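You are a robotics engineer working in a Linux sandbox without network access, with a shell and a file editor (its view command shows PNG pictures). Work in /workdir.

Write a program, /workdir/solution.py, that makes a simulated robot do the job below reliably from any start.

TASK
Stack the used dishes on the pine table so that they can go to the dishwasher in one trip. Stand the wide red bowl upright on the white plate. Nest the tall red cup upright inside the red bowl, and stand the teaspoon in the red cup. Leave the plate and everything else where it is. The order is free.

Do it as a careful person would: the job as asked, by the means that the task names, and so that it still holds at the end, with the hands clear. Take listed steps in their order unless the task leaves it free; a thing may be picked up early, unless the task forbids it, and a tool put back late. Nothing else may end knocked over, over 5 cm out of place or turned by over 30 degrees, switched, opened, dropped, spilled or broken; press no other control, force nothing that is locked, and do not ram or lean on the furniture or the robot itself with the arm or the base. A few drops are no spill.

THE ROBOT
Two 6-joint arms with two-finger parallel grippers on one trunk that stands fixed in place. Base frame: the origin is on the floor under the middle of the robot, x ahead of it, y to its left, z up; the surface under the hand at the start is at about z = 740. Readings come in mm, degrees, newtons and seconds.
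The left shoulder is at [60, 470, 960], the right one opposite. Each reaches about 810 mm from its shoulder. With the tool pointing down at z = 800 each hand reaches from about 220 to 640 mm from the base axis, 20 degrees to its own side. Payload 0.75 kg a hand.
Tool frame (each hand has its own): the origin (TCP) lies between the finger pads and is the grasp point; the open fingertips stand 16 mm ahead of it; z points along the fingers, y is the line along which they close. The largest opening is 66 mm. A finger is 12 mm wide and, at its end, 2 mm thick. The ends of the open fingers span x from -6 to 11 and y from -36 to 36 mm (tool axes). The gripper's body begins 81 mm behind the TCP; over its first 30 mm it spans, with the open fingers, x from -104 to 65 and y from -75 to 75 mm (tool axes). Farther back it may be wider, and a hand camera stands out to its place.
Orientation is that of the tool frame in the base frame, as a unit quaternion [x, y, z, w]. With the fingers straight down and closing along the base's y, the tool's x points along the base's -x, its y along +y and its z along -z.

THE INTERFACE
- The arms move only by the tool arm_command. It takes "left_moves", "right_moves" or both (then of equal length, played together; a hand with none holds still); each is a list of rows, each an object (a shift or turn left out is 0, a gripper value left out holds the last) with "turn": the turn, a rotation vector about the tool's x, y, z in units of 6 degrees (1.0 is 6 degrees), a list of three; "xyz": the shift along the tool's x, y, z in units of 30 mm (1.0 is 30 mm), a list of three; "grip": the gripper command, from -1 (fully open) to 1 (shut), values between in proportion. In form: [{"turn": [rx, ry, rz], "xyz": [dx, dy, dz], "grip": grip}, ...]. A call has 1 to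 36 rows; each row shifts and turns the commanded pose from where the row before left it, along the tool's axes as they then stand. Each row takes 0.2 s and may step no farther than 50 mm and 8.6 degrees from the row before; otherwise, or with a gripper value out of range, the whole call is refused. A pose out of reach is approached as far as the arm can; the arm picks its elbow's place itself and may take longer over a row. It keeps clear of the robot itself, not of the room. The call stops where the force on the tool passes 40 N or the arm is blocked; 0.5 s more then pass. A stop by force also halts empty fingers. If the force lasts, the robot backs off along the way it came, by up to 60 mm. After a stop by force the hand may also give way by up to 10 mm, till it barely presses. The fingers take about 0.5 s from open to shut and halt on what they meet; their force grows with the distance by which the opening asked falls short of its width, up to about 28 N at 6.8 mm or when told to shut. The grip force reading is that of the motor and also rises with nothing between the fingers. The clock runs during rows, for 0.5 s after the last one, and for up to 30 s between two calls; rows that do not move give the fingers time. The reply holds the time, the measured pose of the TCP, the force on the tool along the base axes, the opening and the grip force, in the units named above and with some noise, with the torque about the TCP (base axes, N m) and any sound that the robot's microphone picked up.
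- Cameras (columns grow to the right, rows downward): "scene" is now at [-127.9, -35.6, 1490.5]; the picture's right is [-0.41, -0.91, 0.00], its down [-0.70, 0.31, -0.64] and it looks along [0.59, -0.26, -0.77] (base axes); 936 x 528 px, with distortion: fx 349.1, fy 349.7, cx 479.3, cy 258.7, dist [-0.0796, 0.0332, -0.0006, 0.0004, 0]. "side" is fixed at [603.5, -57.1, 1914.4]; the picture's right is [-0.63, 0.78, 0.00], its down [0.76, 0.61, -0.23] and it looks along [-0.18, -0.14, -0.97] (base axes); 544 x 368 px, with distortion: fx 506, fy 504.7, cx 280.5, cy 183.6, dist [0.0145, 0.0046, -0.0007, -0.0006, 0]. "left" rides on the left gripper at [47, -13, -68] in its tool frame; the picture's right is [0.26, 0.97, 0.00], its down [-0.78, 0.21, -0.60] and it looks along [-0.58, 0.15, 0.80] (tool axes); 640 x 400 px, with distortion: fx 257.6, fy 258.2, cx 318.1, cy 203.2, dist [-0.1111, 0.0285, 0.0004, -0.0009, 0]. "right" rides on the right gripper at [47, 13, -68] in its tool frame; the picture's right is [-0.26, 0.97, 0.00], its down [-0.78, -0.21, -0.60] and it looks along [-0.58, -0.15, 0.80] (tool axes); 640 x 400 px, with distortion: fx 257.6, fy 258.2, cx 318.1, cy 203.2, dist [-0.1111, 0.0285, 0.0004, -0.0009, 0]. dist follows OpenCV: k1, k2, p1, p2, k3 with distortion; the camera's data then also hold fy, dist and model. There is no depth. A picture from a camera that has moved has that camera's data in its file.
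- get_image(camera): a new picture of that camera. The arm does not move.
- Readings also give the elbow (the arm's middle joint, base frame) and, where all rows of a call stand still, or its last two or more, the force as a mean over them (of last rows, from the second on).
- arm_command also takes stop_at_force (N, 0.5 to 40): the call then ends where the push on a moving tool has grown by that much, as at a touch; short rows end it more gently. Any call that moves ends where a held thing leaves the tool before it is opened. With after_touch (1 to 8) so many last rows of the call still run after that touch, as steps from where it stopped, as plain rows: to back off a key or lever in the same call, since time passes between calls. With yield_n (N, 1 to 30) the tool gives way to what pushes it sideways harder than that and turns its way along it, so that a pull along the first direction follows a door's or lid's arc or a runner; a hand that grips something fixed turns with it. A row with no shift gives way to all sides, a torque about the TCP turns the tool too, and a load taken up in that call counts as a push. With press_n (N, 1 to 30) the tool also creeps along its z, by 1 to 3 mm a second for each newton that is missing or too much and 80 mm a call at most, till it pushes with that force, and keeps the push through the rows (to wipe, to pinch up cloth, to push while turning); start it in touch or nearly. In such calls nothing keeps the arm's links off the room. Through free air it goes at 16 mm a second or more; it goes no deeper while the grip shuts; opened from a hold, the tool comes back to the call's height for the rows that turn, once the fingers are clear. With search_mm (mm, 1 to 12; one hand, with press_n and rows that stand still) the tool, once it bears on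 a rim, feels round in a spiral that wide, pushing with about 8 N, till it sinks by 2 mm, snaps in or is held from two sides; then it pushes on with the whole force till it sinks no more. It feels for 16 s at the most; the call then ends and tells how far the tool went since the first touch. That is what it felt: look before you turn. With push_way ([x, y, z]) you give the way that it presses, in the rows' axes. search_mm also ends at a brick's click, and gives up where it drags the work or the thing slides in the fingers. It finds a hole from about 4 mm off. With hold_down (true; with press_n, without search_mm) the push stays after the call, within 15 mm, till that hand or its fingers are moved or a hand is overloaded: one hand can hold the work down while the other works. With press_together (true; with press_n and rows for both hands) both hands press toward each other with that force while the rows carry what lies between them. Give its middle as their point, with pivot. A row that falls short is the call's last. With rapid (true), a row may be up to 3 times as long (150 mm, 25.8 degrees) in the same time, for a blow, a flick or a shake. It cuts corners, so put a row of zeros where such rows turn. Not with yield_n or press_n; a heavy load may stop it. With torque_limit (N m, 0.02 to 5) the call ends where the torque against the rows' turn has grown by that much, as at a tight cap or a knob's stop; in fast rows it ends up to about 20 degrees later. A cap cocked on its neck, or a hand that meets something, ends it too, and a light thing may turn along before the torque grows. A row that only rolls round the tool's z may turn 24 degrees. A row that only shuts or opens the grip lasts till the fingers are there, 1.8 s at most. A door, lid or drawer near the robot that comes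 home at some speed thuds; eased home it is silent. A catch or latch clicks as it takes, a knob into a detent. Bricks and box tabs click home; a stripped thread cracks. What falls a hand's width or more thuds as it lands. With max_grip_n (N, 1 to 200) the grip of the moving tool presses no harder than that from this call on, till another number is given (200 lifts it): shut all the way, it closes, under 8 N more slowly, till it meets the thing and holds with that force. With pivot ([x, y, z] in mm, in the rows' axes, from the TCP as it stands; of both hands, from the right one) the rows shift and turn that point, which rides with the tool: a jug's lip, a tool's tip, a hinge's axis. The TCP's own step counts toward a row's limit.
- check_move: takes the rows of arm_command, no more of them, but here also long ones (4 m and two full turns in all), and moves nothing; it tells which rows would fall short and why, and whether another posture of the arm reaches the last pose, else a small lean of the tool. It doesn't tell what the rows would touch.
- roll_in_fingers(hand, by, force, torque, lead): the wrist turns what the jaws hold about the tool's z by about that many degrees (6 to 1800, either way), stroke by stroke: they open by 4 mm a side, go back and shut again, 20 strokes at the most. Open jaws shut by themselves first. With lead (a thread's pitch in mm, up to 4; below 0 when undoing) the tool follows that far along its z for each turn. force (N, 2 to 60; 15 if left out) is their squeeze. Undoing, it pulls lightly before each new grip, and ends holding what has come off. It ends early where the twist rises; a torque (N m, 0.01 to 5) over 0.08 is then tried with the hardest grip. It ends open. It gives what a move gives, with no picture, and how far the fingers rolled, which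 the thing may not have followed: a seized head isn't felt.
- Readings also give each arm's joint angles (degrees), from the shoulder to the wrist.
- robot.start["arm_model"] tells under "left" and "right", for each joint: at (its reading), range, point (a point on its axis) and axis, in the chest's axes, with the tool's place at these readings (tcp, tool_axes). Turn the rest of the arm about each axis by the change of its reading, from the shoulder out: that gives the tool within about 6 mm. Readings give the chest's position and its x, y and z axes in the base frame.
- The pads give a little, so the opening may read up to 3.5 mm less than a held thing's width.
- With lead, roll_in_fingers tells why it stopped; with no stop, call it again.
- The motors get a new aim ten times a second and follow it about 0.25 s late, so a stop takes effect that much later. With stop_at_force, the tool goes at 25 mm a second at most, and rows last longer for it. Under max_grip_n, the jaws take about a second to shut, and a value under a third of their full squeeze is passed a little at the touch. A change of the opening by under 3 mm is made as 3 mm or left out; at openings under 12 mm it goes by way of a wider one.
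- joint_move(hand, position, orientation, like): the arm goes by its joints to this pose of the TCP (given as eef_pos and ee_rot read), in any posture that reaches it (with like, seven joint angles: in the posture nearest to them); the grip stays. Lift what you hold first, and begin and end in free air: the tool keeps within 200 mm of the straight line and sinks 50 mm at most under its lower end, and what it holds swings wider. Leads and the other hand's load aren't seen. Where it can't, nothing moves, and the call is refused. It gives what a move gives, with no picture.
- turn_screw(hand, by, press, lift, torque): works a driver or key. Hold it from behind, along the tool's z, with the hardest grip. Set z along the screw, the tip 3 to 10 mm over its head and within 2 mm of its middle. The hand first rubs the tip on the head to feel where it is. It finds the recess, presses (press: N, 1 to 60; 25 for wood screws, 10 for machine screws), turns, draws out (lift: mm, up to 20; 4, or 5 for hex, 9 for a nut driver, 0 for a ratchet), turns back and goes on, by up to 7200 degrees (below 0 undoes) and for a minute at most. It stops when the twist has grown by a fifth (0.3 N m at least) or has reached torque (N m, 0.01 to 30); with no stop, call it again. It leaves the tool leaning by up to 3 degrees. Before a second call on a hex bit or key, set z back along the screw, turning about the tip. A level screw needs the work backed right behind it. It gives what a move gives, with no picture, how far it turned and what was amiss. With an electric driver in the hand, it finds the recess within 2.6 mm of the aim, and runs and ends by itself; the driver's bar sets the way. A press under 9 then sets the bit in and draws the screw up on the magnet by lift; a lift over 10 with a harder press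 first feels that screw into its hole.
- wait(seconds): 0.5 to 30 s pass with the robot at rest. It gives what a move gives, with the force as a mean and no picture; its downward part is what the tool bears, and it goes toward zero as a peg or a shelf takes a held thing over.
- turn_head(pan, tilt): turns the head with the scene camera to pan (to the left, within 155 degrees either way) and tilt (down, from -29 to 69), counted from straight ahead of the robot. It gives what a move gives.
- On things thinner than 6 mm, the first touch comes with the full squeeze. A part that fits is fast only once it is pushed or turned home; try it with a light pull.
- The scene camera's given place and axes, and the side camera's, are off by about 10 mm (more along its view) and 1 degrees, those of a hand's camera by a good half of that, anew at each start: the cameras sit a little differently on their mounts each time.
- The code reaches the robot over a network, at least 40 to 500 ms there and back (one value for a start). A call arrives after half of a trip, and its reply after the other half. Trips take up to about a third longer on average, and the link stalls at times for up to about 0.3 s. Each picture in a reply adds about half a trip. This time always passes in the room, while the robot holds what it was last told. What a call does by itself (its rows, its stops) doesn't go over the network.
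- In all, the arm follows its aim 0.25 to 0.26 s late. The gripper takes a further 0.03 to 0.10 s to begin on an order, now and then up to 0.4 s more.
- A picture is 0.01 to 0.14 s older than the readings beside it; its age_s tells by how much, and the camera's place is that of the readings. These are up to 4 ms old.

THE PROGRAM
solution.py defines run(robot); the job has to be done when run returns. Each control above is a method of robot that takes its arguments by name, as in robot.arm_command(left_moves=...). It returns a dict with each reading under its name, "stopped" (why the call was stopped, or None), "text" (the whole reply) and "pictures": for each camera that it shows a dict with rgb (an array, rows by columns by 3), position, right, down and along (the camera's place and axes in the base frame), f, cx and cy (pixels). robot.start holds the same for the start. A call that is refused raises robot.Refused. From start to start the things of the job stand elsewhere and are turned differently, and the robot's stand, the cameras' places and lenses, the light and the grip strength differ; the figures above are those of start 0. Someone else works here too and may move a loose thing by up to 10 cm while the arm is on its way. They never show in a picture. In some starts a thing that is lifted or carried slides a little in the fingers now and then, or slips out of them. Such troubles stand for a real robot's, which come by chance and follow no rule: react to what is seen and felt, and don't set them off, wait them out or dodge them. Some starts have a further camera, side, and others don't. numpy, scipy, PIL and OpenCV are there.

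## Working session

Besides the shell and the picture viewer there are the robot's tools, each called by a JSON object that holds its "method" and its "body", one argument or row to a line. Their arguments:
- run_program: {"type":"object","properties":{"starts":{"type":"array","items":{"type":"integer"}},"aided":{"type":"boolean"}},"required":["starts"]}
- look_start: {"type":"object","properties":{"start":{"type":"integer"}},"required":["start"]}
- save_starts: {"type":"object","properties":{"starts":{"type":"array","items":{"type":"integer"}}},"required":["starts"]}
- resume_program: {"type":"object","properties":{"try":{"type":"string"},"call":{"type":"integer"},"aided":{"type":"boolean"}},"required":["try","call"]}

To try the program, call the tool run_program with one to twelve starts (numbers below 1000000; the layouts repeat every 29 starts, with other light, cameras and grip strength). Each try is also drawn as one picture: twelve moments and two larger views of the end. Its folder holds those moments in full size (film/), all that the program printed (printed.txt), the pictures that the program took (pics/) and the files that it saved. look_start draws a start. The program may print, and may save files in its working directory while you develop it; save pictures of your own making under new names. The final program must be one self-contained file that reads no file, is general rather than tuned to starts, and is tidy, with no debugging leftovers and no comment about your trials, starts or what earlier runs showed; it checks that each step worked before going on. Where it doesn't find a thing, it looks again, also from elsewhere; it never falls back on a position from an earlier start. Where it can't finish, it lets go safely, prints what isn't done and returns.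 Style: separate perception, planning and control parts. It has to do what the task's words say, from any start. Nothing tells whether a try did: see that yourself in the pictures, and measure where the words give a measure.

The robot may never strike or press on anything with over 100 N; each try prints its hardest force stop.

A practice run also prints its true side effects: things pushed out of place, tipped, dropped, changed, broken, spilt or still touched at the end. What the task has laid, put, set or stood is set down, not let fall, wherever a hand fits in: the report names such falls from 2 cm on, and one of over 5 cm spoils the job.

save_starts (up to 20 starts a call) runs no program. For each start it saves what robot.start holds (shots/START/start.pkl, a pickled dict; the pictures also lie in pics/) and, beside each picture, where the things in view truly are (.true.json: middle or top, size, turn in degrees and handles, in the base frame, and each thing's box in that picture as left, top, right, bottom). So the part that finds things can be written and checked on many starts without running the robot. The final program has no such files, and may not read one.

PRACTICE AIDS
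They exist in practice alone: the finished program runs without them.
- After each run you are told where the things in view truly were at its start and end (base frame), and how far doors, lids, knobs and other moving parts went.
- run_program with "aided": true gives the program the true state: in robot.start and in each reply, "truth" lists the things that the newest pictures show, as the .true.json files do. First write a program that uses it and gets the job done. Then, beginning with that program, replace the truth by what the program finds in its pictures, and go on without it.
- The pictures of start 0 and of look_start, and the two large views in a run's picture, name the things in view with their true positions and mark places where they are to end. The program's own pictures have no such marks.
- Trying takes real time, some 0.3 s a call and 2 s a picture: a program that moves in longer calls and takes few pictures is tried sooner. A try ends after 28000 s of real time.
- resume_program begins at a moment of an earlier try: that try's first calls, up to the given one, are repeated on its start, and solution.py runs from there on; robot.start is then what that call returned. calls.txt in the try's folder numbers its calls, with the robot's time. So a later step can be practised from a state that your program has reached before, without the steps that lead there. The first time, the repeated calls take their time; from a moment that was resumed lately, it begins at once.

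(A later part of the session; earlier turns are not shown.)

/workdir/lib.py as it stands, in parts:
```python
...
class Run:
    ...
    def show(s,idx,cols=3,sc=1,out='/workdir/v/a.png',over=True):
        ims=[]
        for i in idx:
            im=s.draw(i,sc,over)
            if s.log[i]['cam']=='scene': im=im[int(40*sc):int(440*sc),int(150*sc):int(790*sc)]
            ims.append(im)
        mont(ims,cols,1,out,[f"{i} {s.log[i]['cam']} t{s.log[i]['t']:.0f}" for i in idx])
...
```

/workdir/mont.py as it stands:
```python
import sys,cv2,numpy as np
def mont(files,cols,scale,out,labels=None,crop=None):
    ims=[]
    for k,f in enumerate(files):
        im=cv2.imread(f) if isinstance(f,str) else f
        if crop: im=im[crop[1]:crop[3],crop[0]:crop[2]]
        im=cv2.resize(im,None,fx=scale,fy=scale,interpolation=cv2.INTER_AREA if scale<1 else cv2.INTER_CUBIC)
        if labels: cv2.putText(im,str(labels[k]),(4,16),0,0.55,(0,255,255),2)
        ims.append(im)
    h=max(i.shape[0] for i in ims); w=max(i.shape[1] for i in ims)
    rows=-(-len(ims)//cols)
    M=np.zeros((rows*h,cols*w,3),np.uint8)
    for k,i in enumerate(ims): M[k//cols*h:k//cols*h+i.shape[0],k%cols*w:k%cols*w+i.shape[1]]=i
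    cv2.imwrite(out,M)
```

```bash
cd /workdir && cat src/p4_control.py src/dev.py build.sh brief.sh ed.py
```

```text
# ======================================================================================
# Control
# ======================================================================================

FAST, STEADY, SLOW, CREEP = 36.0, 20.0, 10.0, 4.0  # mm a row
TOUCH = 3.0  # N
STIFFNESS = 1.0  # N for each mm that the command lies beyond the hand
SAG = np.array([0, -0.7, 0, 0, 0, 0])  # degrees by which the joints are aimed off, to bear the arm's weight
THINNEST, THICKEST = 0.6, 12.0  # what the opening reads on a rim or a handle
HEAD_TILT = 52.0


class Arm:
    """One arm. Poses are where the hand truly is, by the rig's estimate."""

    def __init__(self, body, side):
        self.body, self.side = body, side
        self.kinematics = body.rig.kinematics[side]
        self.command = self.joints  # the joint angles that the motors aim at
        self.trim = SAG  # added to a command, against sag and friction
        self.drifted = False

    def reading(self, name):
        return self.body.readings[f"{self.side}_{name}"]

    @property
    def joints(self):
        return np.array(self.reading("joint angles"))[Kinematics.JOINTS]

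    @property
    def pose(self):
        return self.body.rig.hand_pose(self.side, self.joints)

    @property
    def aim(self):
        """The pose that the hand has last been sent to."""
        return self.body.rig.hand_pose(self.side, self.command - self.trim)

    @property
    def opening(self):
        return self.reading("grip_width")

    def send(self, rows, **options):
        self.body.readings = self.body.robot.arm_command(**{f"{self.side}_moves": rows}, **options)
        if self.body.readings["stopped"] or "out of reach" in self.body.readings["text"]:
            self.abort(self.body.readings["stopped"] or "out of reach")

    def abort(self, reason):
        """A move has ended early: go on from where the arm is."""
        self.command, self.trim, self.drifted = self.joints, np.zeros(6), True
        raise Trouble(f"the {self.side} arm stopped: {reason}")

    def follow(self, waypoints, pace):
        """Move through joint angles, at pace mm a row."""
        if waypoints is None:
            raise Trouble(f"the {self.side} arm has no free way")
        corners = np.r_[[self.command], np.atleast_2d(waypoints) + self.trim]
        if not np.isfinite(corners).all():
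            raise Trouble(f"out of the {self.side} arm's reach")
        dense = resample(corners, np.arange(len(corners)), np.linspace(0, len(corners) - 1, 12 * len(corners) - 11))
        shifts, turns = self._steps(dense)
        effort = np.maximum(np.linalg.norm(shifts, axis=1), 5 * np.linalg.norm(turns, axis=1)) / pace
        effort = np.r_[0, np.cumsum(effort + 1e-6)]
        path = resample(dense, effort, np.linspace(0, effort[-1], int(effort[-1]) + 2))
        rows = [{"xyz": (d / 30).tolist(), "turn": (r / 6).tolist()} for d, r in zip(*self._steps(path))]
        for first in range(0, len(rows), 36):
            self.send(rows[first:first + 36])
        self.command = path[-1]
        miss = inverse(self.aim) @ self.pose
        if np.linalg.norm(miss[:3, 3]) > 50 or np.linalg.norm(rotvec_of(miss)) > 10:
            self.abort("far from its aim")

    def _steps(self, path):
        poses = self.kinematics.forward(path)
        steps = inverse(poses[:-1]) @ poses[1:]
        return steps[:, :3, 3], rotvec_of(steps)

    def line(self, pose, pace):
        """Move the hand in a straight line."""
        self.follow(self.body.rig.joints_for(self.side, blend(self.aim, pose, np.linspace(0.125, 1, 8))), pace)

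    def settle(self, pose, tolerance=2.0, tries=4):
        """In free air, trim the command until the readings show the hand at the pose."""
        wanted = self.body.rig.joints_for(self.side, pose)
        for _ in range(tries):
            miss = inverse(pose) @ self.pose
            if np.linalg.norm(miss[:3, 3]) < tolerance and np.linalg.norm(rotvec_of(miss)) < tolerance:
                return
            self.trim = np.clip(self.trim + 0.8 * (wanted - self.joints), -3, 3)
            self.follow(wanted, SLOW)

    def reach(self, pose, pace=SLOW, **limits):
        self.line(pose, pace)
        self.settle(pose, **limits)

    def rise_to(self, pose):
        """Leave a thing. The arm trails most on its way up, so it is first seen to rise."""
        self.reach(shift(12 * Z) @ self.pose, tolerance=7)
        self.reach(pose, tolerance=10)

    def touch_down(self):
        """Sink, by some 25 mm at most, until the hand or its load bears lightly on something. Returns how far."""
        before, aim = self.pose, self.aim
        down = self.kinematics.forward(self.command)[:3, :3].T @ -Z
        self.send([{}] * 8, press_n=TOUCH, push_way=down.tolist())
        sunk = before[2, 3] - self.pose[2, 3]
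        lowered = self.body.rig.joints_for(self.side, shift(-(sunk + TOUCH / STIFFNESS) * Z) @ aim)
        if np.isfinite(lowered).all():
            self.command = lowered + self.trim
        self.drifted = True
        return sunk

    def renew_command(self):
        """A press moves the motors' aim by an untold amount; in free air, give them a known one."""
        if self.drifted:
            pose = self.kinematics.forward(self.command)
            self.body.readings = self.body.robot.joint_move(
                hand=self.side, position=pose[:3, 3].tolist(),
                orientation=Rotation.from_matrix(pose[:3, :3]).as_quat().tolist())
            self.drifted = False

    def ease_off(self):
        """Take the push off fingertips that rest on the table, so that they can slide."""
        self.line(shift(5 * Z) @ self.aim, CREEP)

    def grip(self, opening):
        """Move the fingers; if they catch on what the tips rest on, the stop frees them for a second go."""
        rows = [{"grip": 1 - 2 * opening / FULL_OPENING}]
        try:
            self.send(rows)
        except Trouble:
            self.send(rows)

    def pinches(self):
        """Whether the shut fingers have something between them; in doubt they are shut once more."""
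        if not THINNEST < self.opening < THICKEST:
            self.grip(0)
        return self.opening > THINNEST


class Body:
    """The robot with its newest readings, its cameras and the rig that calibrates them."""

    def __init__(self, robot):
        self.robot, self.readings = robot, robot.start
        chest = np.array(robot.start["chest position"])
        self.rig = Rig({side: Kinematics(robot.start["arm_model"][side], chest) for side in SIDES})
        self.arms = {side: Arm(self, side) for side in SIDES}

    def look(self, camera):
        picture = self.robot.get_image(camera=camera)["pictures"][camera]
        view = View(camera, picture, self.arms[camera].joints if camera in SIDES else None)
        return self.place(view)

    def place(self, view):
        self.rig.place(view)
        balls, fingers = [], []
        for side, arm in self.arms.items():
            balls.append(self.rig.kinematics[side].links(arm.joints))
            if side != view.camera:
                balls.append(as_balls(carry(arm.pose, HAND_BALLS[:, :3]), HAND_BALLS[:, 3]))
            points = finger_points(arm.opening)
            for finger in (points[points[:, 1] * sign >= 0] for sign in (-1, 1)):
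                if (carry(inverse(view.pose) @ arm.pose, finger)[:, 2] > 0).all() or side == view.camera:
                    fingers.append(carry(arm.pose, finger))
        view.mark_robot(np.concatenate(balls), fingers)
        return view

    def turn_head(self, pan, tilt):
        self.readings = self.robot.turn_head(pan=pan, tilt=tilt)




# ---------------- development wrapper (not part of the final program) ----------------
import pickle, sys, traceback, time as _time
_run = run
def run(robot):
    np.set_printoptions(suppress=True, precision=1, linewidth=220)
    out = open('out.txt', 'w'); G = globals(); LOG = []; state = {}
    real_print = print
    def log(*a): real_print(f"[{state['body'].readings['t']:6.1f}]" if 'body' in state else '', *a, file=out, flush=True)
    G['log'] = log
    G['print'] = lambda *a: (real_print(*a), log('PRINT', *a))
    def wrap(owner, name, after=None, before=None):
        f = getattr(owner, name) if not isinstance(owner, dict) else owner[name]
        def g(*a, **k):
            if before: before(*a, **k)
            r = f(*a, **k)
            if after: after(r, *a, **k)
            return r
        if isinstance(owner, dict): owner[name] = g
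        else: setattr(owner, name, g)
    wrap(Body, '__init__', after=lambda r, s, *a: state.update(body=s))
    def look(self, camera):
        r = self.robot.get_image(camera=camera); picture = r['pictures'][camera]
        view = View(camera, picture, self.arms[camera].joints if camera in SIDES else None); self.place(view)
        view.n = len(LOG); state['truth'] = r.get('truth')
        pic = {k: v for k, v in picture.items() if k != 'rgb'}
        LOG.append(dict(cam=camera, pic=pic, png=cv2.imencode('.png', np.asarray(picture['rgb'])[:, :, ::-1])[1], q={s: a.joints for s, a in self.arms.items()}, w={s: a.opening for s, a in self.arms.items()},
                        truth=r.get('truth'), state=self.rig.state.copy(), info=self.rig.information.copy(), t=self.readings['t']))
        return view
    Body.look = look
    def fitted(r, rig, views, dishes, *a, **k):
        tr = {t['name'].split()[-1]: t for t in state.get('truth') or []}
        txt = ''
        for d, c in zip(*r):
            txt += f" | {d.shape.name} {d.foot} t{d.tilt:.1f} {c[0]:.0f}/{c[1]:.0f}"
            if d.shape.name in tr: t = tr[d.shape.name]; txt += f" err{d.pose[:3, 3] + d.pose[:3, 2] * d.shape.height / 2 - t['centre']} T{t.get('tilt')}"
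        log('   fit', [(v.camera[0] + str(v.n)) for v in views], 'L' if rig.state is not state.get('old') else '-', txt); state['old'] = rig.state
        for v in views: LOG[v.n].update(pose=v.pose, dishes=[(d.shape.name, d.pose) for d in r[0]], guess=[(d.shape.name, d.pose, d.doubt) for d in dishes])
    wrap(Rig, 'fit', after=fitted)
    def moved(r, arm, way, pace):
        aim = arm.body.rig.hand_pose(arm.side, arm.command - arm.trim); m = inverse(aim) @ arm.pose
        log(f"      {arm.side[0]} pace{pace:.0f} at", arm.pose[:3, 3], 'off', arm.pose[:3, 3] - aim[:3, 3], f"{np.linalg.norm(rotvec_of(m)):.1f}deg", 'F', arm.reading('contact_force'), 'w', arm.opening)
    wrap(Arm, 'follow', after=moved)
    wrap(Arm, 'grip', after=lambda r, arm, w, **k: log(f"   {arm.side} grip {w} ->", arm.opening, arm.reading('grip_force'), arm.pose[:3, 3], 'F', arm.reading('contact_force')))
    def spoon_txt(pose):
        t = [t for t in state.get('truth') or [] if t['name'] == 'teaspoon']
        c = carry(pose, np.array([[70, 0, 7.]]))[0]
        return f"{c} yaw {np.degrees(np.arctan2(pose[1, 0], pose[0, 0])):.0f} z {carry(pose, spoon_points())[:, 2].min():.0f}" + (f" err{c - t[0]['centre']} T{t[0]['yaw'], t[0]['tilt'], t[0]['foot_top_z']}" if t else '')
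    def mark(views, pose):
        for v in views: LOG[v.n].update(spoon=pose, pose=v.pose)
    def found(r, views, *a):
        if r[0] is not None and sys._getframe(2).f_code.co_name not in ('find_spoon', '<genexpr>', '<listcomp>'): log('   spoon', [(v.camera[0] + str(v.n)) for v in views], f'{r[1]:.2f}', spoon_txt(r[0])); mark(views, r[0])
    wrap(G, 'find_spoon', after=found); wrap(G, 'refine_spoon', after=found)
    def heldf(r, views, tool, grip, *a):
        log('   held', [(v.camera[0] + str(v.n)) for v in views], f'{r[1]:.2f}', spoon_txt(tool @ inverse(r[0])), 'change', rotvec_of(grip @ inverse(r[0])), 'hold', carry(r[0], PINCH[None])[0]); mark(views, tool @ inverse(r[0]))
        for v in views: LOG[v.n].update(tool=tool, grip=grip)
    wrap(G, 'find_held_spoon', after=heldf)
    wrap(G, 'floor_cover', after=lambda r, v, cup: log('   within', [v.camera[0] + str(v.n)], r and round(r, 2), f'off axis {angle_between(v.eye - cup.foot - 146 * Z, Z):.0f}'))
    wrap(Arm, 'touch_down', after=lambda r, arm: log('   touch', arm.pose[:3, 3], arm.reading('contact_force'), 'tips', carry(arm.pose, finger_points(arm.opening))[:, 2].min().round(1)))
    wrap(Trouble, '__init__', before=lambda s, *a: log('TROUBLE', *a))
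    for name in [n for n in vars(Job) if callable(vars(Job)[n]) and not n.startswith('_') and n not in ('look', 'travel', 'see_dishes', 'check_hold', 'take_hold')]:
        wrap(Job, name, before=lambda s, *a, name=name, **k: log(name, *[getattr(x, 'name', x) for x in a if isinstance(x, (str, Shape, int, float))]))
    if 'dev_hooks' in G: G['dev_hooks'](wrap, log, LOG, state)
    t0 = _time.time()
    try: _run(robot)
    except Exception: log(traceback.format_exc()); real_print('CRASH', traceback.format_exc()[-900:])
    finally:
        log('real time', round(_time.time() - t0), 'pictures', len(LOG))
        pickle.dump(dict(log=LOG, model=robot.start['arm_model'], chest=robot.start['chest position']), open('log.pkl', 'wb'))
#!/bin/bash
# ./build.sh        -> dev build (logging);   ./build.sh final -> clean program
cd /workdir
if [ "$1" = final ]; then cat src/p[1-9]_*.py > solution.py; else cat src/p[1-9]_*.py $1 src/dev.py > solution.py; fi
python3 -m py_compile solution.py && wc -l solution.py
#!/bin/bash
# ./brief.sh RUN : compact log
for d in runs/$1*; do echo "== $d"; grep -E "TROUBLE|PRINT|grip 0|touch|held|spoon \[|within|move_|real time|Error|put_aside" $d/out.txt | grep -v "PRINT Trying" | cut -c1-${2:-190}; done
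def edit(p,*pairs):
    s=open(p).read()
    for a,b in pairs:
        assert s.count(a)==1,(s.count(a),a)
        s=s.replace(a,b)
    open(p,'w').write(s)
def between(p,a,b,new):
    s=open(p).read(); i=s.index(a); j=s.index(b,i) if b else len(s)
    open(p,'w').write(s[:i]+new+s[j:])
P1,P2,P3,P4,P5=['/workdir/src/'+n for n in ('p1_geometry.py','p2_perception.py','p3_planning.py','p4_control.py','p5_job.py')]
```

```bash
cd /workdir && cat src/p5_job.py
```

```text
# ======================================================================================
# The job
# ======================================================================================

ROUNDS = 20  # the most steps that are tried, repeats included
SPOON_SEEN = 0.28  # the least likeness that counts as a sight of the spoon
STEPS = {BOWL: "standing the bowl on the plate", CUP: "nesting the cup upright in the bowl"}
LAST_GAP = 11.0  # at this height over its seat a dish is centred for the last time


class Job:
    def __init__(self, robot):
        self.body = Body(robot)
        self.rig, self.arms = self.body.rig, self.body.arms
        self.planner = Planner(self.rig)
        self.scene = Scene()
        self.load = None
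        self.table_votes, self.table = 0, None
        self.refuted = []  # poses at which a close look showed no spoon
        self.head = None  # where the scene camera is, once the cameras are calibrated
        self.spoon_let_go = False

    def work(self):
        """Look, do the next step that is not done, and so on until all are done."""
        setbacks = 0
        for _ in range(ROUNDS):
            self.planner.variety = min(3.0 * max(setbacks - 1, 0), 9)
            try:
                self.withdraw()
                if self.head is None:
                    self.calibrate()
                views = self.survey()
                if not self.scene.seated(BOWL):
                    self.move_dish(BOWL)
                elif not self.scene.seated(CUP):
                    self.move_dish(CUP)
                elif self.locate_spoon(views):
                    self.move_spoon()
                else:
                    self.withdraw()
                    print("Done: the bowl is on the plate, the cup in the bowl and the spoon in the cup.")
                    return
                setbacks = 0
            except (Trouble, self.body.robot.Refused) as trouble:
                print(f"Trying again: {trouble}")
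                setbacks += 1
        self.give_up()

    def give_up(self):
        for attempt in range(4):
            try:
                if attempt and self.load:
                    self.let_go()
                self.withdraw()
                break
            except (Trouble, self.body.robot.Refused) as trouble:
                print(f"Could not withdraw: {trouble}")
        missing = [step for shape, step in STEPS.items() if not self.scene.seated(shape)]
        print("Not done: " + "; ".join(missing + ["standing the spoon in the cup."]))

    def let_go(self):
        """Lower what is held straight down until it rests on something, and open the hand."""
        arm = self.arms[self.load.side]
        for _ in range(15):
            if arm.touch_down() < 5:
                break
        arm.grip(OPENING[CUP])
        self.load = None

    # ---- Holding ---------------------------------------------------------------------

    def take_hold(self, load):
        """Shut the fingers; if they meet something other than a rim or a handle, open them again."""
        arm = self.arms[load.side]
        opening, self.load = arm.opening, load
        arm.grip(0)
        self.check_hold()
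        if arm.opening > THICKEST:
            arm.grip(opening)
            self.load = None
            raise Trouble(f"the {load.side} hand has a wrong grip")

    def check_hold(self):
        if not self.arms[self.load.side].pinches():
            raise Trouble(f"the {self.load.side} hand holds nothing")

    # ---- Moving about ----------------------------------------------------------------

    def travel(self, side, joints, pace=FAST, load=None):
        arm = self.arms[side]
        start = arm.command - arm.trim
        if not np.allclose(joints, start, atol=1):
            path = self.planner.travel(side, start, joints, self.scene, arm.opening, self.arms[other_side(side)].joints, load)
            arm.trim = SAG
            arm.follow(path, pace)
        if load is None:
            arm.renew_command()

    def withdraw(self):
        """Set down whatever is held and bring both arms home with open hands, the lower one first."""
        if self.load and self.arms[self.load.side].pinches():
            self.put_aside()
        self.load = None
        for side in sorted(SIDES, key=lambda side: self.arms[side].pose[2, 3]):
            self.travel(side, self.planner.home(side))
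            if self.arms[side].opening < FULL_OPENING - 3:
                self.arms[side].grip(FULL_OPENING)

    def watch(self, plan, target, start):
        """Bring the free hand to where it sees the place of the work."""
        side = other_side(plan.side)
        sweep = np.r_[[self.arms[plan.side].joints], plan.sweep[::3], plan.sweep[-1:]]
        self.travel(side, self.planner.lookout(side, self.arms[side].joints, target, sweep, self.scene, self.head, [target, start]))

    # ---- Looking ---------------------------------------------------------------------

    def look(self, cameras=("scene", *SIDES)):
        return [self.body.look(camera) for camera in cameras]

    def see_dishes(self, views, needed=(), insist=True):
        """Bring the dishes in the scene up to date; the needed ones should be in sight."""
        held = None
        if self.load and self.load.shape:
            tool = self.arms[self.load.side].pose
            held = Dish(self.load.shape, tool @ inverse(self.load.grip), (6, 6, 5))
        found = find_dishes(self.rig, views, self.scene.dishes, held, needed)
        self.scene.dishes.update(found)
        if held and held.shape in found:
            self.load.grip = inverse(found[held.shape].pose) @ self.arms[self.load.side].pose
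        for shape in needed:
            if insist and shape not in found:
                raise Trouble(f"the {shape.name} is not in sight")
        return found

    def calibrate(self):
        """Learn where the hands and cameras truly are, from several views of the dishes."""
        for pan in (0, 25, -25):
            self.body.turn_head(pan, HEAD_TILT)
            overview = self.body.look("scene")
            if len(self.see_dishes([overview])) == 3:
                break
        if len(self.scene.dishes) < 2:
            raise Trouble("the dishes are not in sight")
        middle = np.mean([dish.foot for dish in self.scene.dishes.values()], 0) + 40 * Z
        views = [overview]
        for side, arm in self.arms.items():
            used = []
            for _ in range(3):
                if used:
                    self.travel(side, self.planner.new_viewpoint(side, middle, used, self.scene, self.arms[other_side(side)].joints))
                used.append(arm.joints)
                views.append(self.body.look(side))
                displacement, contrast = find_mount(views[-1], arm.kinematics.forward(arm.joints), arm.opening)
                if contrast > 0.35:
                    self.rig.learn_mount(side, displacement)
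                dishes = list(self.scene.dishes.values())
                fitted, _ = self.rig.fit([overview, views[-1]], dishes, True, [np.zeros(3), self.rig.aim(views[-1], dishes)])
                self.scene.dishes = {dish.shape: dish for dish in fitted}
            self.travel(side, self.planner.home(side))
        for view in views:
            self.rig.place(view)
        self.table_votes = witnesses(views[1:], FLOOR_PLAN, self.scene.dishes.values())
        self.head = overview.eye

    def other_views(self):
        """Fresh views from other places, one after the other; both hands stay at home between them."""
        middle = np.array([450, 0, TABLE_Z + 40])
        used = {side: [self.planner.home(side)] for side in SIDES}
        for side, across in zip(SIDES * 3, (150, -150, -50, 50, 300, -300)):
            used[side].append(self.planner.new_viewpoint(side, middle + across * Y, used[side], self.scene,
                                                         self.arms[other_side(side)].joints))
            self.travel(side, used[side][-1])
            view = self.body.look(side)
            self.travel(side, self.planner.home(side))
            yield view

    def survey(self):
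        """Find the dishes, the table and the other things on it. Returns the views."""
        views = self.look()
        elsewhere = self.other_views()
        while len(self.see_dishes(views, (PLATE, BOWL, CUP), insist=False)) < 3:
            views.append(next(elsewhere, None))
            if views[-1] is None:
                raise Trouble("not all dishes are in sight")
        dishes = self.scene.dishes.values()
        self.table_votes = self.table_votes + witnesses(views, FLOOR_PLAN, dishes)
        self.table = find_table(*self.table_votes)
        self.scene.clutter = find_clutter(views, self.table, dishes)
        self.scene.spots = FLOOR_PLAN[::4, ::4][(self.table[::4, ::4] > 110) & (FLOOR_PLAN[::4, ::4, 0] < 650)]
        return views

    def locate_spoon(self, views):
        """Find the spoon. Returns true if it lies on the table, false if it stands in the cup."""
        if self.spoon_let_go and self.spoon_stands():
            return False
        self.spoon_let_go = False
        elsewhere = self.other_views()
        while views[-1] is not None:
            self.scene.spoon, score = find_spoon(views, self.table, self.refuted)
            if score > 2.1 * SPOON_SEEN:
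                return True
            if len(views) == 3 and self.spoon_stands():
                return False
            views.append(next(elsewhere, None))
        raise Trouble("the spoon is not in sight")

    def spoon_stands(self):
        """Look into the cup from above."""
        for side, joints in self.planner.views_into(self.scene.dishes[CUP], self.scene):
            self.travel(side, joints)
            views = self.look(("scene", side))
            cup = self.see_dishes(views, [CUP])[CUP]
            self.travel(side, self.planner.home(side))
            cover = floor_cover(views[1], cup)
            if cover is not None and cover > 0.1:
                return True
        return False

    # ---- Dishes ----------------------------------------------------------------------

    def move_dish(self, shape):
        if shape is BOWL and self.scene.rests_in(CUP, BOWL):
            return self.move_aside(CUP)
        dish, seat = self.scene.dishes[shape], self.scene.seat(shape)
        plan = self.planner.dish_transfer(dish, seat, self.scene)
        if plan is None:
            return self.move_aside(shape)
        self.watch(plan, seat + 0.6 * shape.height * Z, dish.foot + 40 * Z)
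        self.take_dish(shape, plan)
        self.seat_dish(shape, plan.goal @ plan.grip)

    def move_aside(self, shape):
        """Stand a dish on the table where either hand can take it."""
        dish = self.scene.dishes[shape]
        spots = self.planner.free_spots(shape, self.scene.without(shape), 40)[::5]
        plan = self.planner.dish_transfer(dish, spots, self.scene)
        if plan is None:
            raise Trouble(f"no hand can take the {shape.name}")
        self.watch(plan, plan.goal[:3, 3] + 0.6 * shape.height * Z, dish.foot + 40 * Z)
        self.take_dish(shape, plan)
        self.stand_dish(plan.goal[:3, 3], plan.goal @ plan.grip)

    def take_dish(self, shape, plan):
        arm, pose = self.arms[plan.side], self.scene.dishes[shape].pose

        def checked(tolerance):
            dish = self.see_dishes(self.look(("scene", plan.side)), [shape])[shape]
            if dish.moved_from(pose) > tolerance:
                raise Trouble(f"the {shape.name} has moved")
            return dish.pose

        self.travel(plan.side, self.rig.joints_for(plan.side, pose @ plan.standoff))
        pose = checked(20)
        arm.grip(OPENING[shape])
        arm.reach(pose @ plan.standoff, tolerance=4)
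        arm.reach(pose @ plan.grip, tolerance=3.5)
        pose = checked(10)
        arm.settle(pose @ plan.grip, tolerance=3)
        self.take_hold(Load(plan.side, shape, inverse(pose) @ arm.pose))
        arm.reach(shift(20 * Z) @ arm.pose, tolerance=6)

    def carry_dish(self, pose):
        arm, other = self.arms[self.load.side], self.arms[other_side(self.load.side)]
        start = arm.pose @ inverse(self.load.grip)
        arm.follow(self.planner.carry_route(self.load, start, pose, self.scene, other.joints), STEADY)

    def seat_dish(self, shape, aim):
        """Carry the held dish over its support, looking again at every stop, and set it down."""
        support, arm = SUPPORT[shape], self.arms[self.load.side]
        for stop in range(10):
            self.check_hold()
            dish = self.see_dishes(self.look(), [shape, support])[shape]
            if support in SUPPORT and not self.scene.seated(support):
                raise Trouble(f"the {support.name} has left its place")
            seat = self.scene.seat(shape)
            goal = self.planner.dish_landing(arm.side, shape, self.load.grip, seat, self.scene.without(shape), aim)
            aim = goal @ self.load.grip
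            aside, height = np.hypot(*(dish.foot - seat)[:2]), (dish.foot - seat)[2]
            if aside > 18 or dish.tilt > 15:
                self.carry_dish(shift(HOVER[shape] * Z) @ goal)
            elif height > LAST_GAP + 6 or max(aside, dish.tilt) > 1.5 + 0.1 * PLAY[shape] + 0.3 * max(stop - 4, 0):
                if height > 3 * LAST_GAP:
                    arm.reach(shift(height * Z) @ aim, tolerance=4)
                arm.reach(shift(max(height / 4, LAST_GAP) * Z) @ aim, tolerance=1.5)
            elif support is PLATE:
                return self.set_dish_down(goal)
            else:  # a press on the bowl's sloping wall would tip it
                arm.reach(shift(min(2 + 2 * aside - height, 0) * Z) @ arm.pose, CREEP, tries=2)
                return self.release_dish()
        raise Trouble(f"the {shape.name} does not come to rest over the {support.name}")

    def set_dish_down(self, goal):
        """Lower the held dish by feel onto something flat."""
        shape, arm = self.load.shape, self.arms[self.load.side]
        for slack in (4, 6, 9):
            arm.touch_down()
            self.check_hold()
            dish = self.see_dishes(self.look(), [shape])[shape]
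            if dish.foot[2] - goal[2, 3] < slack:
                return self.release_dish()
        raise Trouble(f"the {shape.name} does not go down")

    def release_dish(self):
        shape, grip, arm = self.load.shape, self.load.grip, self.arms[self.load.side]
        arm.grip(OPENING[shape])
        self.load = None
        arm.rise_to(arm.pose @ inverse(grip) @ shift(APPROACH * rim_way(shape, grip)) @ grip)

    def put_aside(self):
        """Set the held thing down on a free part of the table."""
        side, shape, arm = self.load.side, self.load.shape, self.arms[self.load.side]
        self.travel(other_side(side), self.planner.home(other_side(side)))
        if shape:
            return self.stand_dish(self.planner.free_spots(shape, self.scene.without(shape), 60), arm.pose)
        goal = self.planner.table_landing(self.load, self.scene, arm.pose)
        if goal is None:
            raise Trouble(f"the {side} hand cannot lay the spoon down")
        self.carry_spoon(goal @ shift(SPOON_SWOOP[0]))
        for offset in (SPOON_SWOOP[1], 45 * Z):
            arm.line(goal @ shift(offset) @ self.load.grip, SLOW)
        self.lay_spoon(goal)

    def stand_dish(self, spots, aim):
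        """Stand the held dish on the table, at the spot that keeps the tool nearest to its aim."""
        shape, arm = self.load.shape, self.arms[self.load.side]
        for height in (30, 10):
            self.check_hold()
            self.see_dishes(self.look(), [shape], insist=False)
            goal = self.planner.dish_landing(arm.side, shape, self.load.grip, spots, self.scene.without(shape), aim)
            aim = goal @ self.load.grip
            if height > 10:
                self.carry_dish(shift(height * Z) @ goal)
            arm.reach(shift(height * Z) @ aim, tolerance=3)
        self.set_dish_down(goal)

    # ---- The spoon -------------------------------------------------------------------

    def move_spoon(self):
        plan = self.planner.spoon_transfer(self.scene)
        if plan is not None:
            self.watch(plan, self.scene.dishes[CUP].foot + CUP.height * Z, self.scene.spoon[:3, 3])
            self.take_spoon(plan)
            self.stand_spoon(plan.goal)
            return
        plan = self.planner.spoon_relocation(self.scene)
        if plan is None:
            self.refuted.append(self.scene.spoon)
            raise Trouble("no hand can take the spoon")
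        self.take_spoon(plan)
        self.carry_spoon(shift(45 * Z) @ plan.goal)
        self.lay_spoon(plan.goal)

    def take_spoon(self, plan):
        arm = self.arms[plan.side]
        self.travel(plan.side, self.rig.joints_for(plan.side, self.scene.spoon @ plan.standoff))
        views = self.look([plan.side])
        pose, score = refine_spoon(views, self.scene.spoon, 21)
        if score < max(SPOON_SEEN, refine_spoon(views, turned_round(self.scene.spoon), 21)[1]):
            self.refuted.append(self.scene.spoon)
            raise Trouble("the spoon does not lie as it seemed to")
        if self.planner.table_merit(plan.side, (pose @ plan.grip)[None], self.scene) < -4:
            raise Trouble("the spoon has moved")
        arm.grip(40)
        arm.reach(shift(14 * Z) @ pose @ plan.grip, tolerance=3)
        pose, score = refine_spoon(self.look([plan.side]), pose, 3)
        if score < SPOON_SEEN / 2:
            raise Trouble("the spoon has moved")
        arm.grip(SPOON_OPENING)
        arm.reach(shift(8 * Z) @ pose @ plan.grip, tolerance=3)
        arm.touch_down()
        arm.ease_off()
        self.take_hold(Load(plan.side, None, plan.grip))
        arm.line(shift(45 * Z) @ arm.pose, SLOW)
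        self.check_hold()

    def carry_spoon(self, pose):
        side = self.load.side
        self.travel(side, self.rig.joints_for(side, pose @ self.load.grip), STEADY, self.load)
        self.check_hold()

    def lay_spoon(self, goal):
        arm, grip = self.arms[self.load.side], self.load.grip
        arm.reach(shift(12 * Z) @ goal @ grip, tolerance=4)
        arm.touch_down()
        arm.ease_off()
        arm.grip(SPOON_OPENING)
        self.load = None
        arm.rise_to(shift(50 * Z) @ arm.pose)

    def spoon_landing(self):
        """Look at the cup and at how the spoon hangs. Returns its grip and where to let it go."""
        side, arm = self.load.side, self.arms[self.load.side]
        views = self.look()
        self.see_dishes(views, [CUP])
        if not (self.scene.seated(BOWL) and self.scene.seated(CUP)):
            raise Trouble("the stack has been disturbed")
        seen, score = find_held_spoon([view for view in views if view.camera != side], arm.pose, self.load.grip, arm.opening)
        for grip in (seen if score > SPOON_SEEN else self.load.grip, self.load.grip):
            goal = self.planner.cup_landing(replace(self.load, grip=grip), self.scene, arm.pose)
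            if goal is not None:
                return grip, goal
        raise Trouble(f"the {side} hand cannot bring the spoon into the cup")

    def stand_spoon(self, goal):
        """Carry the held spoon over the cup, centre its tip, and lower it in."""
        arm = self.arms[self.load.side]
        self.carry_spoon(over_cup(self.scene.dishes[CUP], goal))
        for _ in range(5):
            grip, goal = self.spoon_landing()
            hover = over_cup(self.scene.dishes[CUP], goal) @ grip
            miss = np.linalg.norm(np.subtract(*carry(np.array([hover, arm.pose]) @ inverse(grip), SPOON_TIP[None])))
            if miss > 40:
                self.carry_spoon(hover @ inverse(self.load.grip))
                continue
            arm.reach(hover, tolerance=3)
            self.check_hold()
            if miss < 14:
                break
        else:
            raise Trouble("the spoon does not come to rest over the cup")
        self.spoon_let_go = True
        arm.reach(shift(20 * Z) @ goal @ grip, tolerance=2.5)
        arm.reach(goal @ grip, CREEP, tries=2)
        self.check_hold()
        arm.grip(SPOON_RELEASE)
        self.load = None
        arm.rise_to(shift(60 * Z) @ arm.pose)


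def run(robot):
    Job(robot).work()
```

```bash
cd /workdir && cat lib.py; cat t33.py t30.py
```

```text
import sys,pickle,json,time,glob,os
from mont import mont
_src=''.join(open(f).read() for f in sorted(glob.glob('/workdir/src/p[1-9]_*.py')))
open('/tmp/_all.py','w').write(_src)
exec(compile(_src,'/tmp/_all.py','exec'))
np.set_printoptions(suppress=True,precision=1,linewidth=220)
NM={'side plate':PLATE,'red bowl':BOWL,'red cup':CUP}
def start(n): return pickle.load(open(f'/workdir/shots/{n}/start.pkl','rb'))
def truth(n):
    th={}
    for f in glob.glob(f'/workdir/shots/{n}/pics/*.true.json'):
        for t in json.load(open(f))['things']: th[t['name']]=t
    return th
def readT(r,side):
    T=np.eye(4); T[:3,:3]=Rotation.from_quat(r[side+'_ee_rot']).as_matrix(); T[:3,3]=r[side+'_eef_pos']; return T
def bgr(v): return np.ascontiguousarray(v.image[:,:,::-1].astype(np.uint8))
def dots(im,px,col=(0,255,0),s=1,r=1):
    for p in np.reshape(px,(-1,2)):
        if np.all(np.abs(p)<5000): cv2.circle(im,(int((p[0]+.5)*s*16-8),int((p[1]+.5)*s*16-8)),int(r*16),col,-1,cv2.LINE_AA,4)
SH={s.name:s for s in (PLATE,BOWL,CUP)}
def rundir(n): return sorted(glob.glob(f'/workdir/runs/{int(n):03d}_*'))[0] if str(n).isdigit() else glob.glob(f'/workdir/runs/{n}*')[0]
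class Run:
    def __init__(s,n):
        s.dir=rundir(n); d=pickle.load(open(s.dir+'/log.pkl','rb')); s.log=d['log']; s.kin={k:Kinematics(d['model'][k],np.array(d['chest'])) for k in SIDES}
    def rig(s,i):
        r=Rig(s.kin); r.state=s.log[i]['state'].copy(); r.information=s.log[i]['info'].copy(); return r
    def view(s,i):
        l=s.log[i]; v=View(l['cam'],dict(l['pic'],rgb=cv2.imdecode(l['png'],1)[:,:,::-1]),l['q'].get(l['cam'])); s.body(i).place(v); v.n=i; return v
    def body(s,i):
        import types
        b=Body.__new__(Body); b.rig=s.rig(i); l=s.log[i]
        b.arms={k:types.SimpleNamespace(joints=l['q'][k],opening=l['w'][k],pose=b.rig.hand_pose(k,l['q'][k])) for k in SIDES}; return b
    def groups(s,word='fit'):
        import re
        for line in open(s.dir+'/out.txt'):
            m=re.search(r'   '+word+r" (\[.*?\])",line)
            if m: yield [int(x[1:]) for x in eval(m.group(1))],line
    def truth(s,i): return {t['name'].split()[-1]:t for t in s.log[i]['truth'] or []}
    def draw(s,i,sc=1,over=True):
        l=s.log[i]; v=s.view(i); im=cv2.resize(bgr(v),None,fx=sc,fy=sc,interpolation=cv2.INTER_CUBIC)
        if 'pose' in l and over:
            v.pose=l['pose']
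            for n,T in l.get('dishes',[]):
                d=Dish(SH[n],T); dots(im,v.project(carry(T,outline(d.shape,d.local(v.eye))[0][::2])),(0,255,0) if n!='cup' else (255,255,0),sc,.8)
            if l.get('spoon') is not None: dots(im,v.project(carry(l['spoon'],spoon_points())),(255,0,255),sc,.7)
        return im
    def show(s,idx,cols=3,sc=1,out='/workdir/v/a.png',over=True):
        ims=[]
        for i in idx:
            im=s.draw(i,sc,over)
            if s.log[i]['cam']=='scene': im=im[int(40*sc):int(440*sc),int(150*sc):int(790*sc)]
            ims.append(im)
        mont(ims,cols,1,out,[f"{i} {s.log[i]['cam']} t{s.log[i]['t']:.0f}" for i in idx])
def crop(r,i,point,half,sc,over=True):
    im=r.draw(i,sc,over); v=r.view(i); c=((v.project(np.array(point,float))+.5)*sc).astype(int); h=int(half*sc)
    im=cv2.copyMakeBorder(im,2000,2000,2000,2000,cv2.BORDER_CONSTANT); c=np.clip(c,-1000,3500)+2000
    return im[c[1]-h:c[1]+h,c[0]-h:c[0]+h].copy()
def crops(r,idx,point,half=70,sc=3,cols=3,over=True):
    mont([crop(r,i,point,half,sc,over) for i in idx],cols,1,'/workdir/v/a.png',[f"{i} {r.log[i]['cam']}" for i in idx])
from lib import *
def case(run,idx):
    r=Run(run); vs=[r.view(i) for i in idx]; return r,vs,r.rig(idx[0])
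r,vs,rig=case('023_start109',[14,15,16])
print([ (n,T[:3,3]) for n,T in r.log[12]['dishes']])
pl=Dish(PLATE,dict(r.log[12]['dishes'])['plate'])
for v in vs:
    for reach in (9,2):
        e=find_edges(v,pl,[],reach); 
        if e.expected: print(v.camera,reach,len(e.points),e.expected, np.median(np.linalg.norm(v.project(carry(pl.pose,e.points))-e.pixels,axis=1)) if len(e.points) else '')
v=vs[1]; ring=v.project(carry(pl.pose,circle(93,20,12))); print(sample(v.maps['white'],ring).round(2)); print(sample(v.image,ring))
r,vs,rig=case('023_start105',[39,40,41])
ds={SH[n]:Dish(SH[n],T) for n,T in r.log[36]['dishes']}; ds[CUP]=Dish(CUP,shift([318.8,-308.3,790.7]))
for v in vs: print(v.camera, likeness(v,evidence(v,BOWL,[ds[CUP],ds[PLATE]]),BOWL,ds[BOWL].pose[None]), likeness(v,evidence(v,PLATE,[ds[CUP]]),PLATE,ds[PLATE].pose[None]))
r=Run('023_start107')
for i in (47,66):
    b=r.body(i); arm=b.arms['right']; P=Planner(b.rig); sc=Scene({SH[n]:Dish(SH[n],T) for n,T in r.log[i]['dishes']}); grip=inverse(sc.dishes[CUP].pose)@arm.pose
    ends=shift(sc.seat(CUP))@turn(Z,np.arange(0,360,5.)); m=P.merit('right',ends@grip,sc.without(CUP),36,CUP); e=P.ease(b.rig.joints_for('right',shift(95*Z)@ends@grip))
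    print(m[m>-20],e[m>-20], angle_between(grip[:3,2],-Z))
from lib import *
for st in range(29):
    s=start(st); tr=truth(st)
    rig=Rig({k:Kinematics(s['arm_model'][k],np.array(s['chest position'])) for k in SIDES}); P=Planner(rig)
    t=tr['teaspoon']; t0=time.time()
    sc=Scene({sh:Dish(sh,shift([*tr[n]['centre'][:2],740])) for n,sh in NM.items()},lying_spoon([*t['centre'][:2],t['yaw']]),None,grid(np.arange(330,620,40),np.arange(-360,220,40),[740]))
    for sh in (BOWL,CUP): sc.dishes[sh]=Dish(sh,shift(sc.seat(sh)))
    out=f"{st:2d} {t['centre'][:2]} {t['yaw']:5.0f}"
    p=P.spoon_transfer(sc)
    if not p:
        q=P.spoon_relocation(sc)
        if q: sc.spoon=q.goal; out+=f' reloc {q.side[0]} {carry(q.goal,SPOON_MIDDLE[None])[0,:2]}'; p=P.spoon_transfer(sc)
    out+=f' | spoon {p.side[0]} m{p.merit:4.1f} lean{angle_between(-p.grip[:3,2],Z):3.0f} fall{carry(p.goal,SPOON_TIP[None])[0,2]-7-sc.dishes[CUP].foot[2]:3.0f}' if p else ' | NONE'
    print(out,f'{time.time()-t0:.1f}s',flush=True)
```

```bash
cd /workdir && python3 t33.py
python3 - <<'E'
from lib import *
r=Run('023_start105'); r.show([39,40,41],3,1)
E
```

```text
[('plate', array([332.2, -65.5, 740.8])), ('bowl', array([ 617.8, -106.5,  739.7])), ('cup', array([ 610.8, -297. ,  739.6]))]
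scene 9 83 83 0.11940425211795609
scene 2 83 83 0.11940425211795609
left 9 6 82 1.260811524494831
left 2 6 82 1.260811524494831
right 9 6 13 0.34649690231688013
right 2 6 13 0.34649690231688013
[0.5 0.4 0.3 0.2 0.2 0.2 0.1 0.2 0.3 0.4 0.5 0.5]
[[209.3 192.  182.2]
 [208.6 190.  180.5]
 [194.  176.3 167. ]
 [173.2 156.1 148.1]
 [175.4 159.4 149. ]
 [176.8 159.4 151.7]
 [160.6 145.4 136.5]
 [166.1 152.  144.2]
 [183.8 168.2 158.5]
 [200.1 183.4 174. ]
 [217.  201.  190.8]
 [228.8 209.8 199.8]]
scene [0.4] [0.7]
left [-0.5] [-0.6]
right [0.1] [0.2]
[ 11.5  12.1  12.5  12.7  12.6  12.3  11.7  10.9   9.9   8.6   7.    5.    2.7  -0.   -3.3  -7.5 -13.5 -16.5  -9.2  -5.2 -10.4 -15.6  -3.    2.4   7.9   9.5  10.6] [-16.8 -14.3 -13.1 -12.6 -12.8 -13.8 -15.8 -20.  -99.  -99.  -99.  -99.  -99.  -99.  -99.  -99.  -99.  -99.  -99.  -99.  -99.  -99.  -99.  -99.  -99.  -99.  -99. ] 9.40848482197106
[ 13.4  13.6  13.6  13.3  12.8  12.   11.    9.7   8.2   6.3   4.1   1.4  -1.8  -5.7 -11.  -17.6  -9.6  -4.7  -1.   -6.  -11.4 -16.9  -1.6   4.    9.6  12.2  12.9] [ -9.7  -9.2  -9.3  -9.9 -11.2 -13.4 -17.  -99.  -99.  -99.  -99.  -99.  -99.  -99.  -99.  -99.  -99.  -99.  -99.  -99.  -99.  -99.  -99.  -99.  -15.9 -12.8 -10.9] 11.027282379234281
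```

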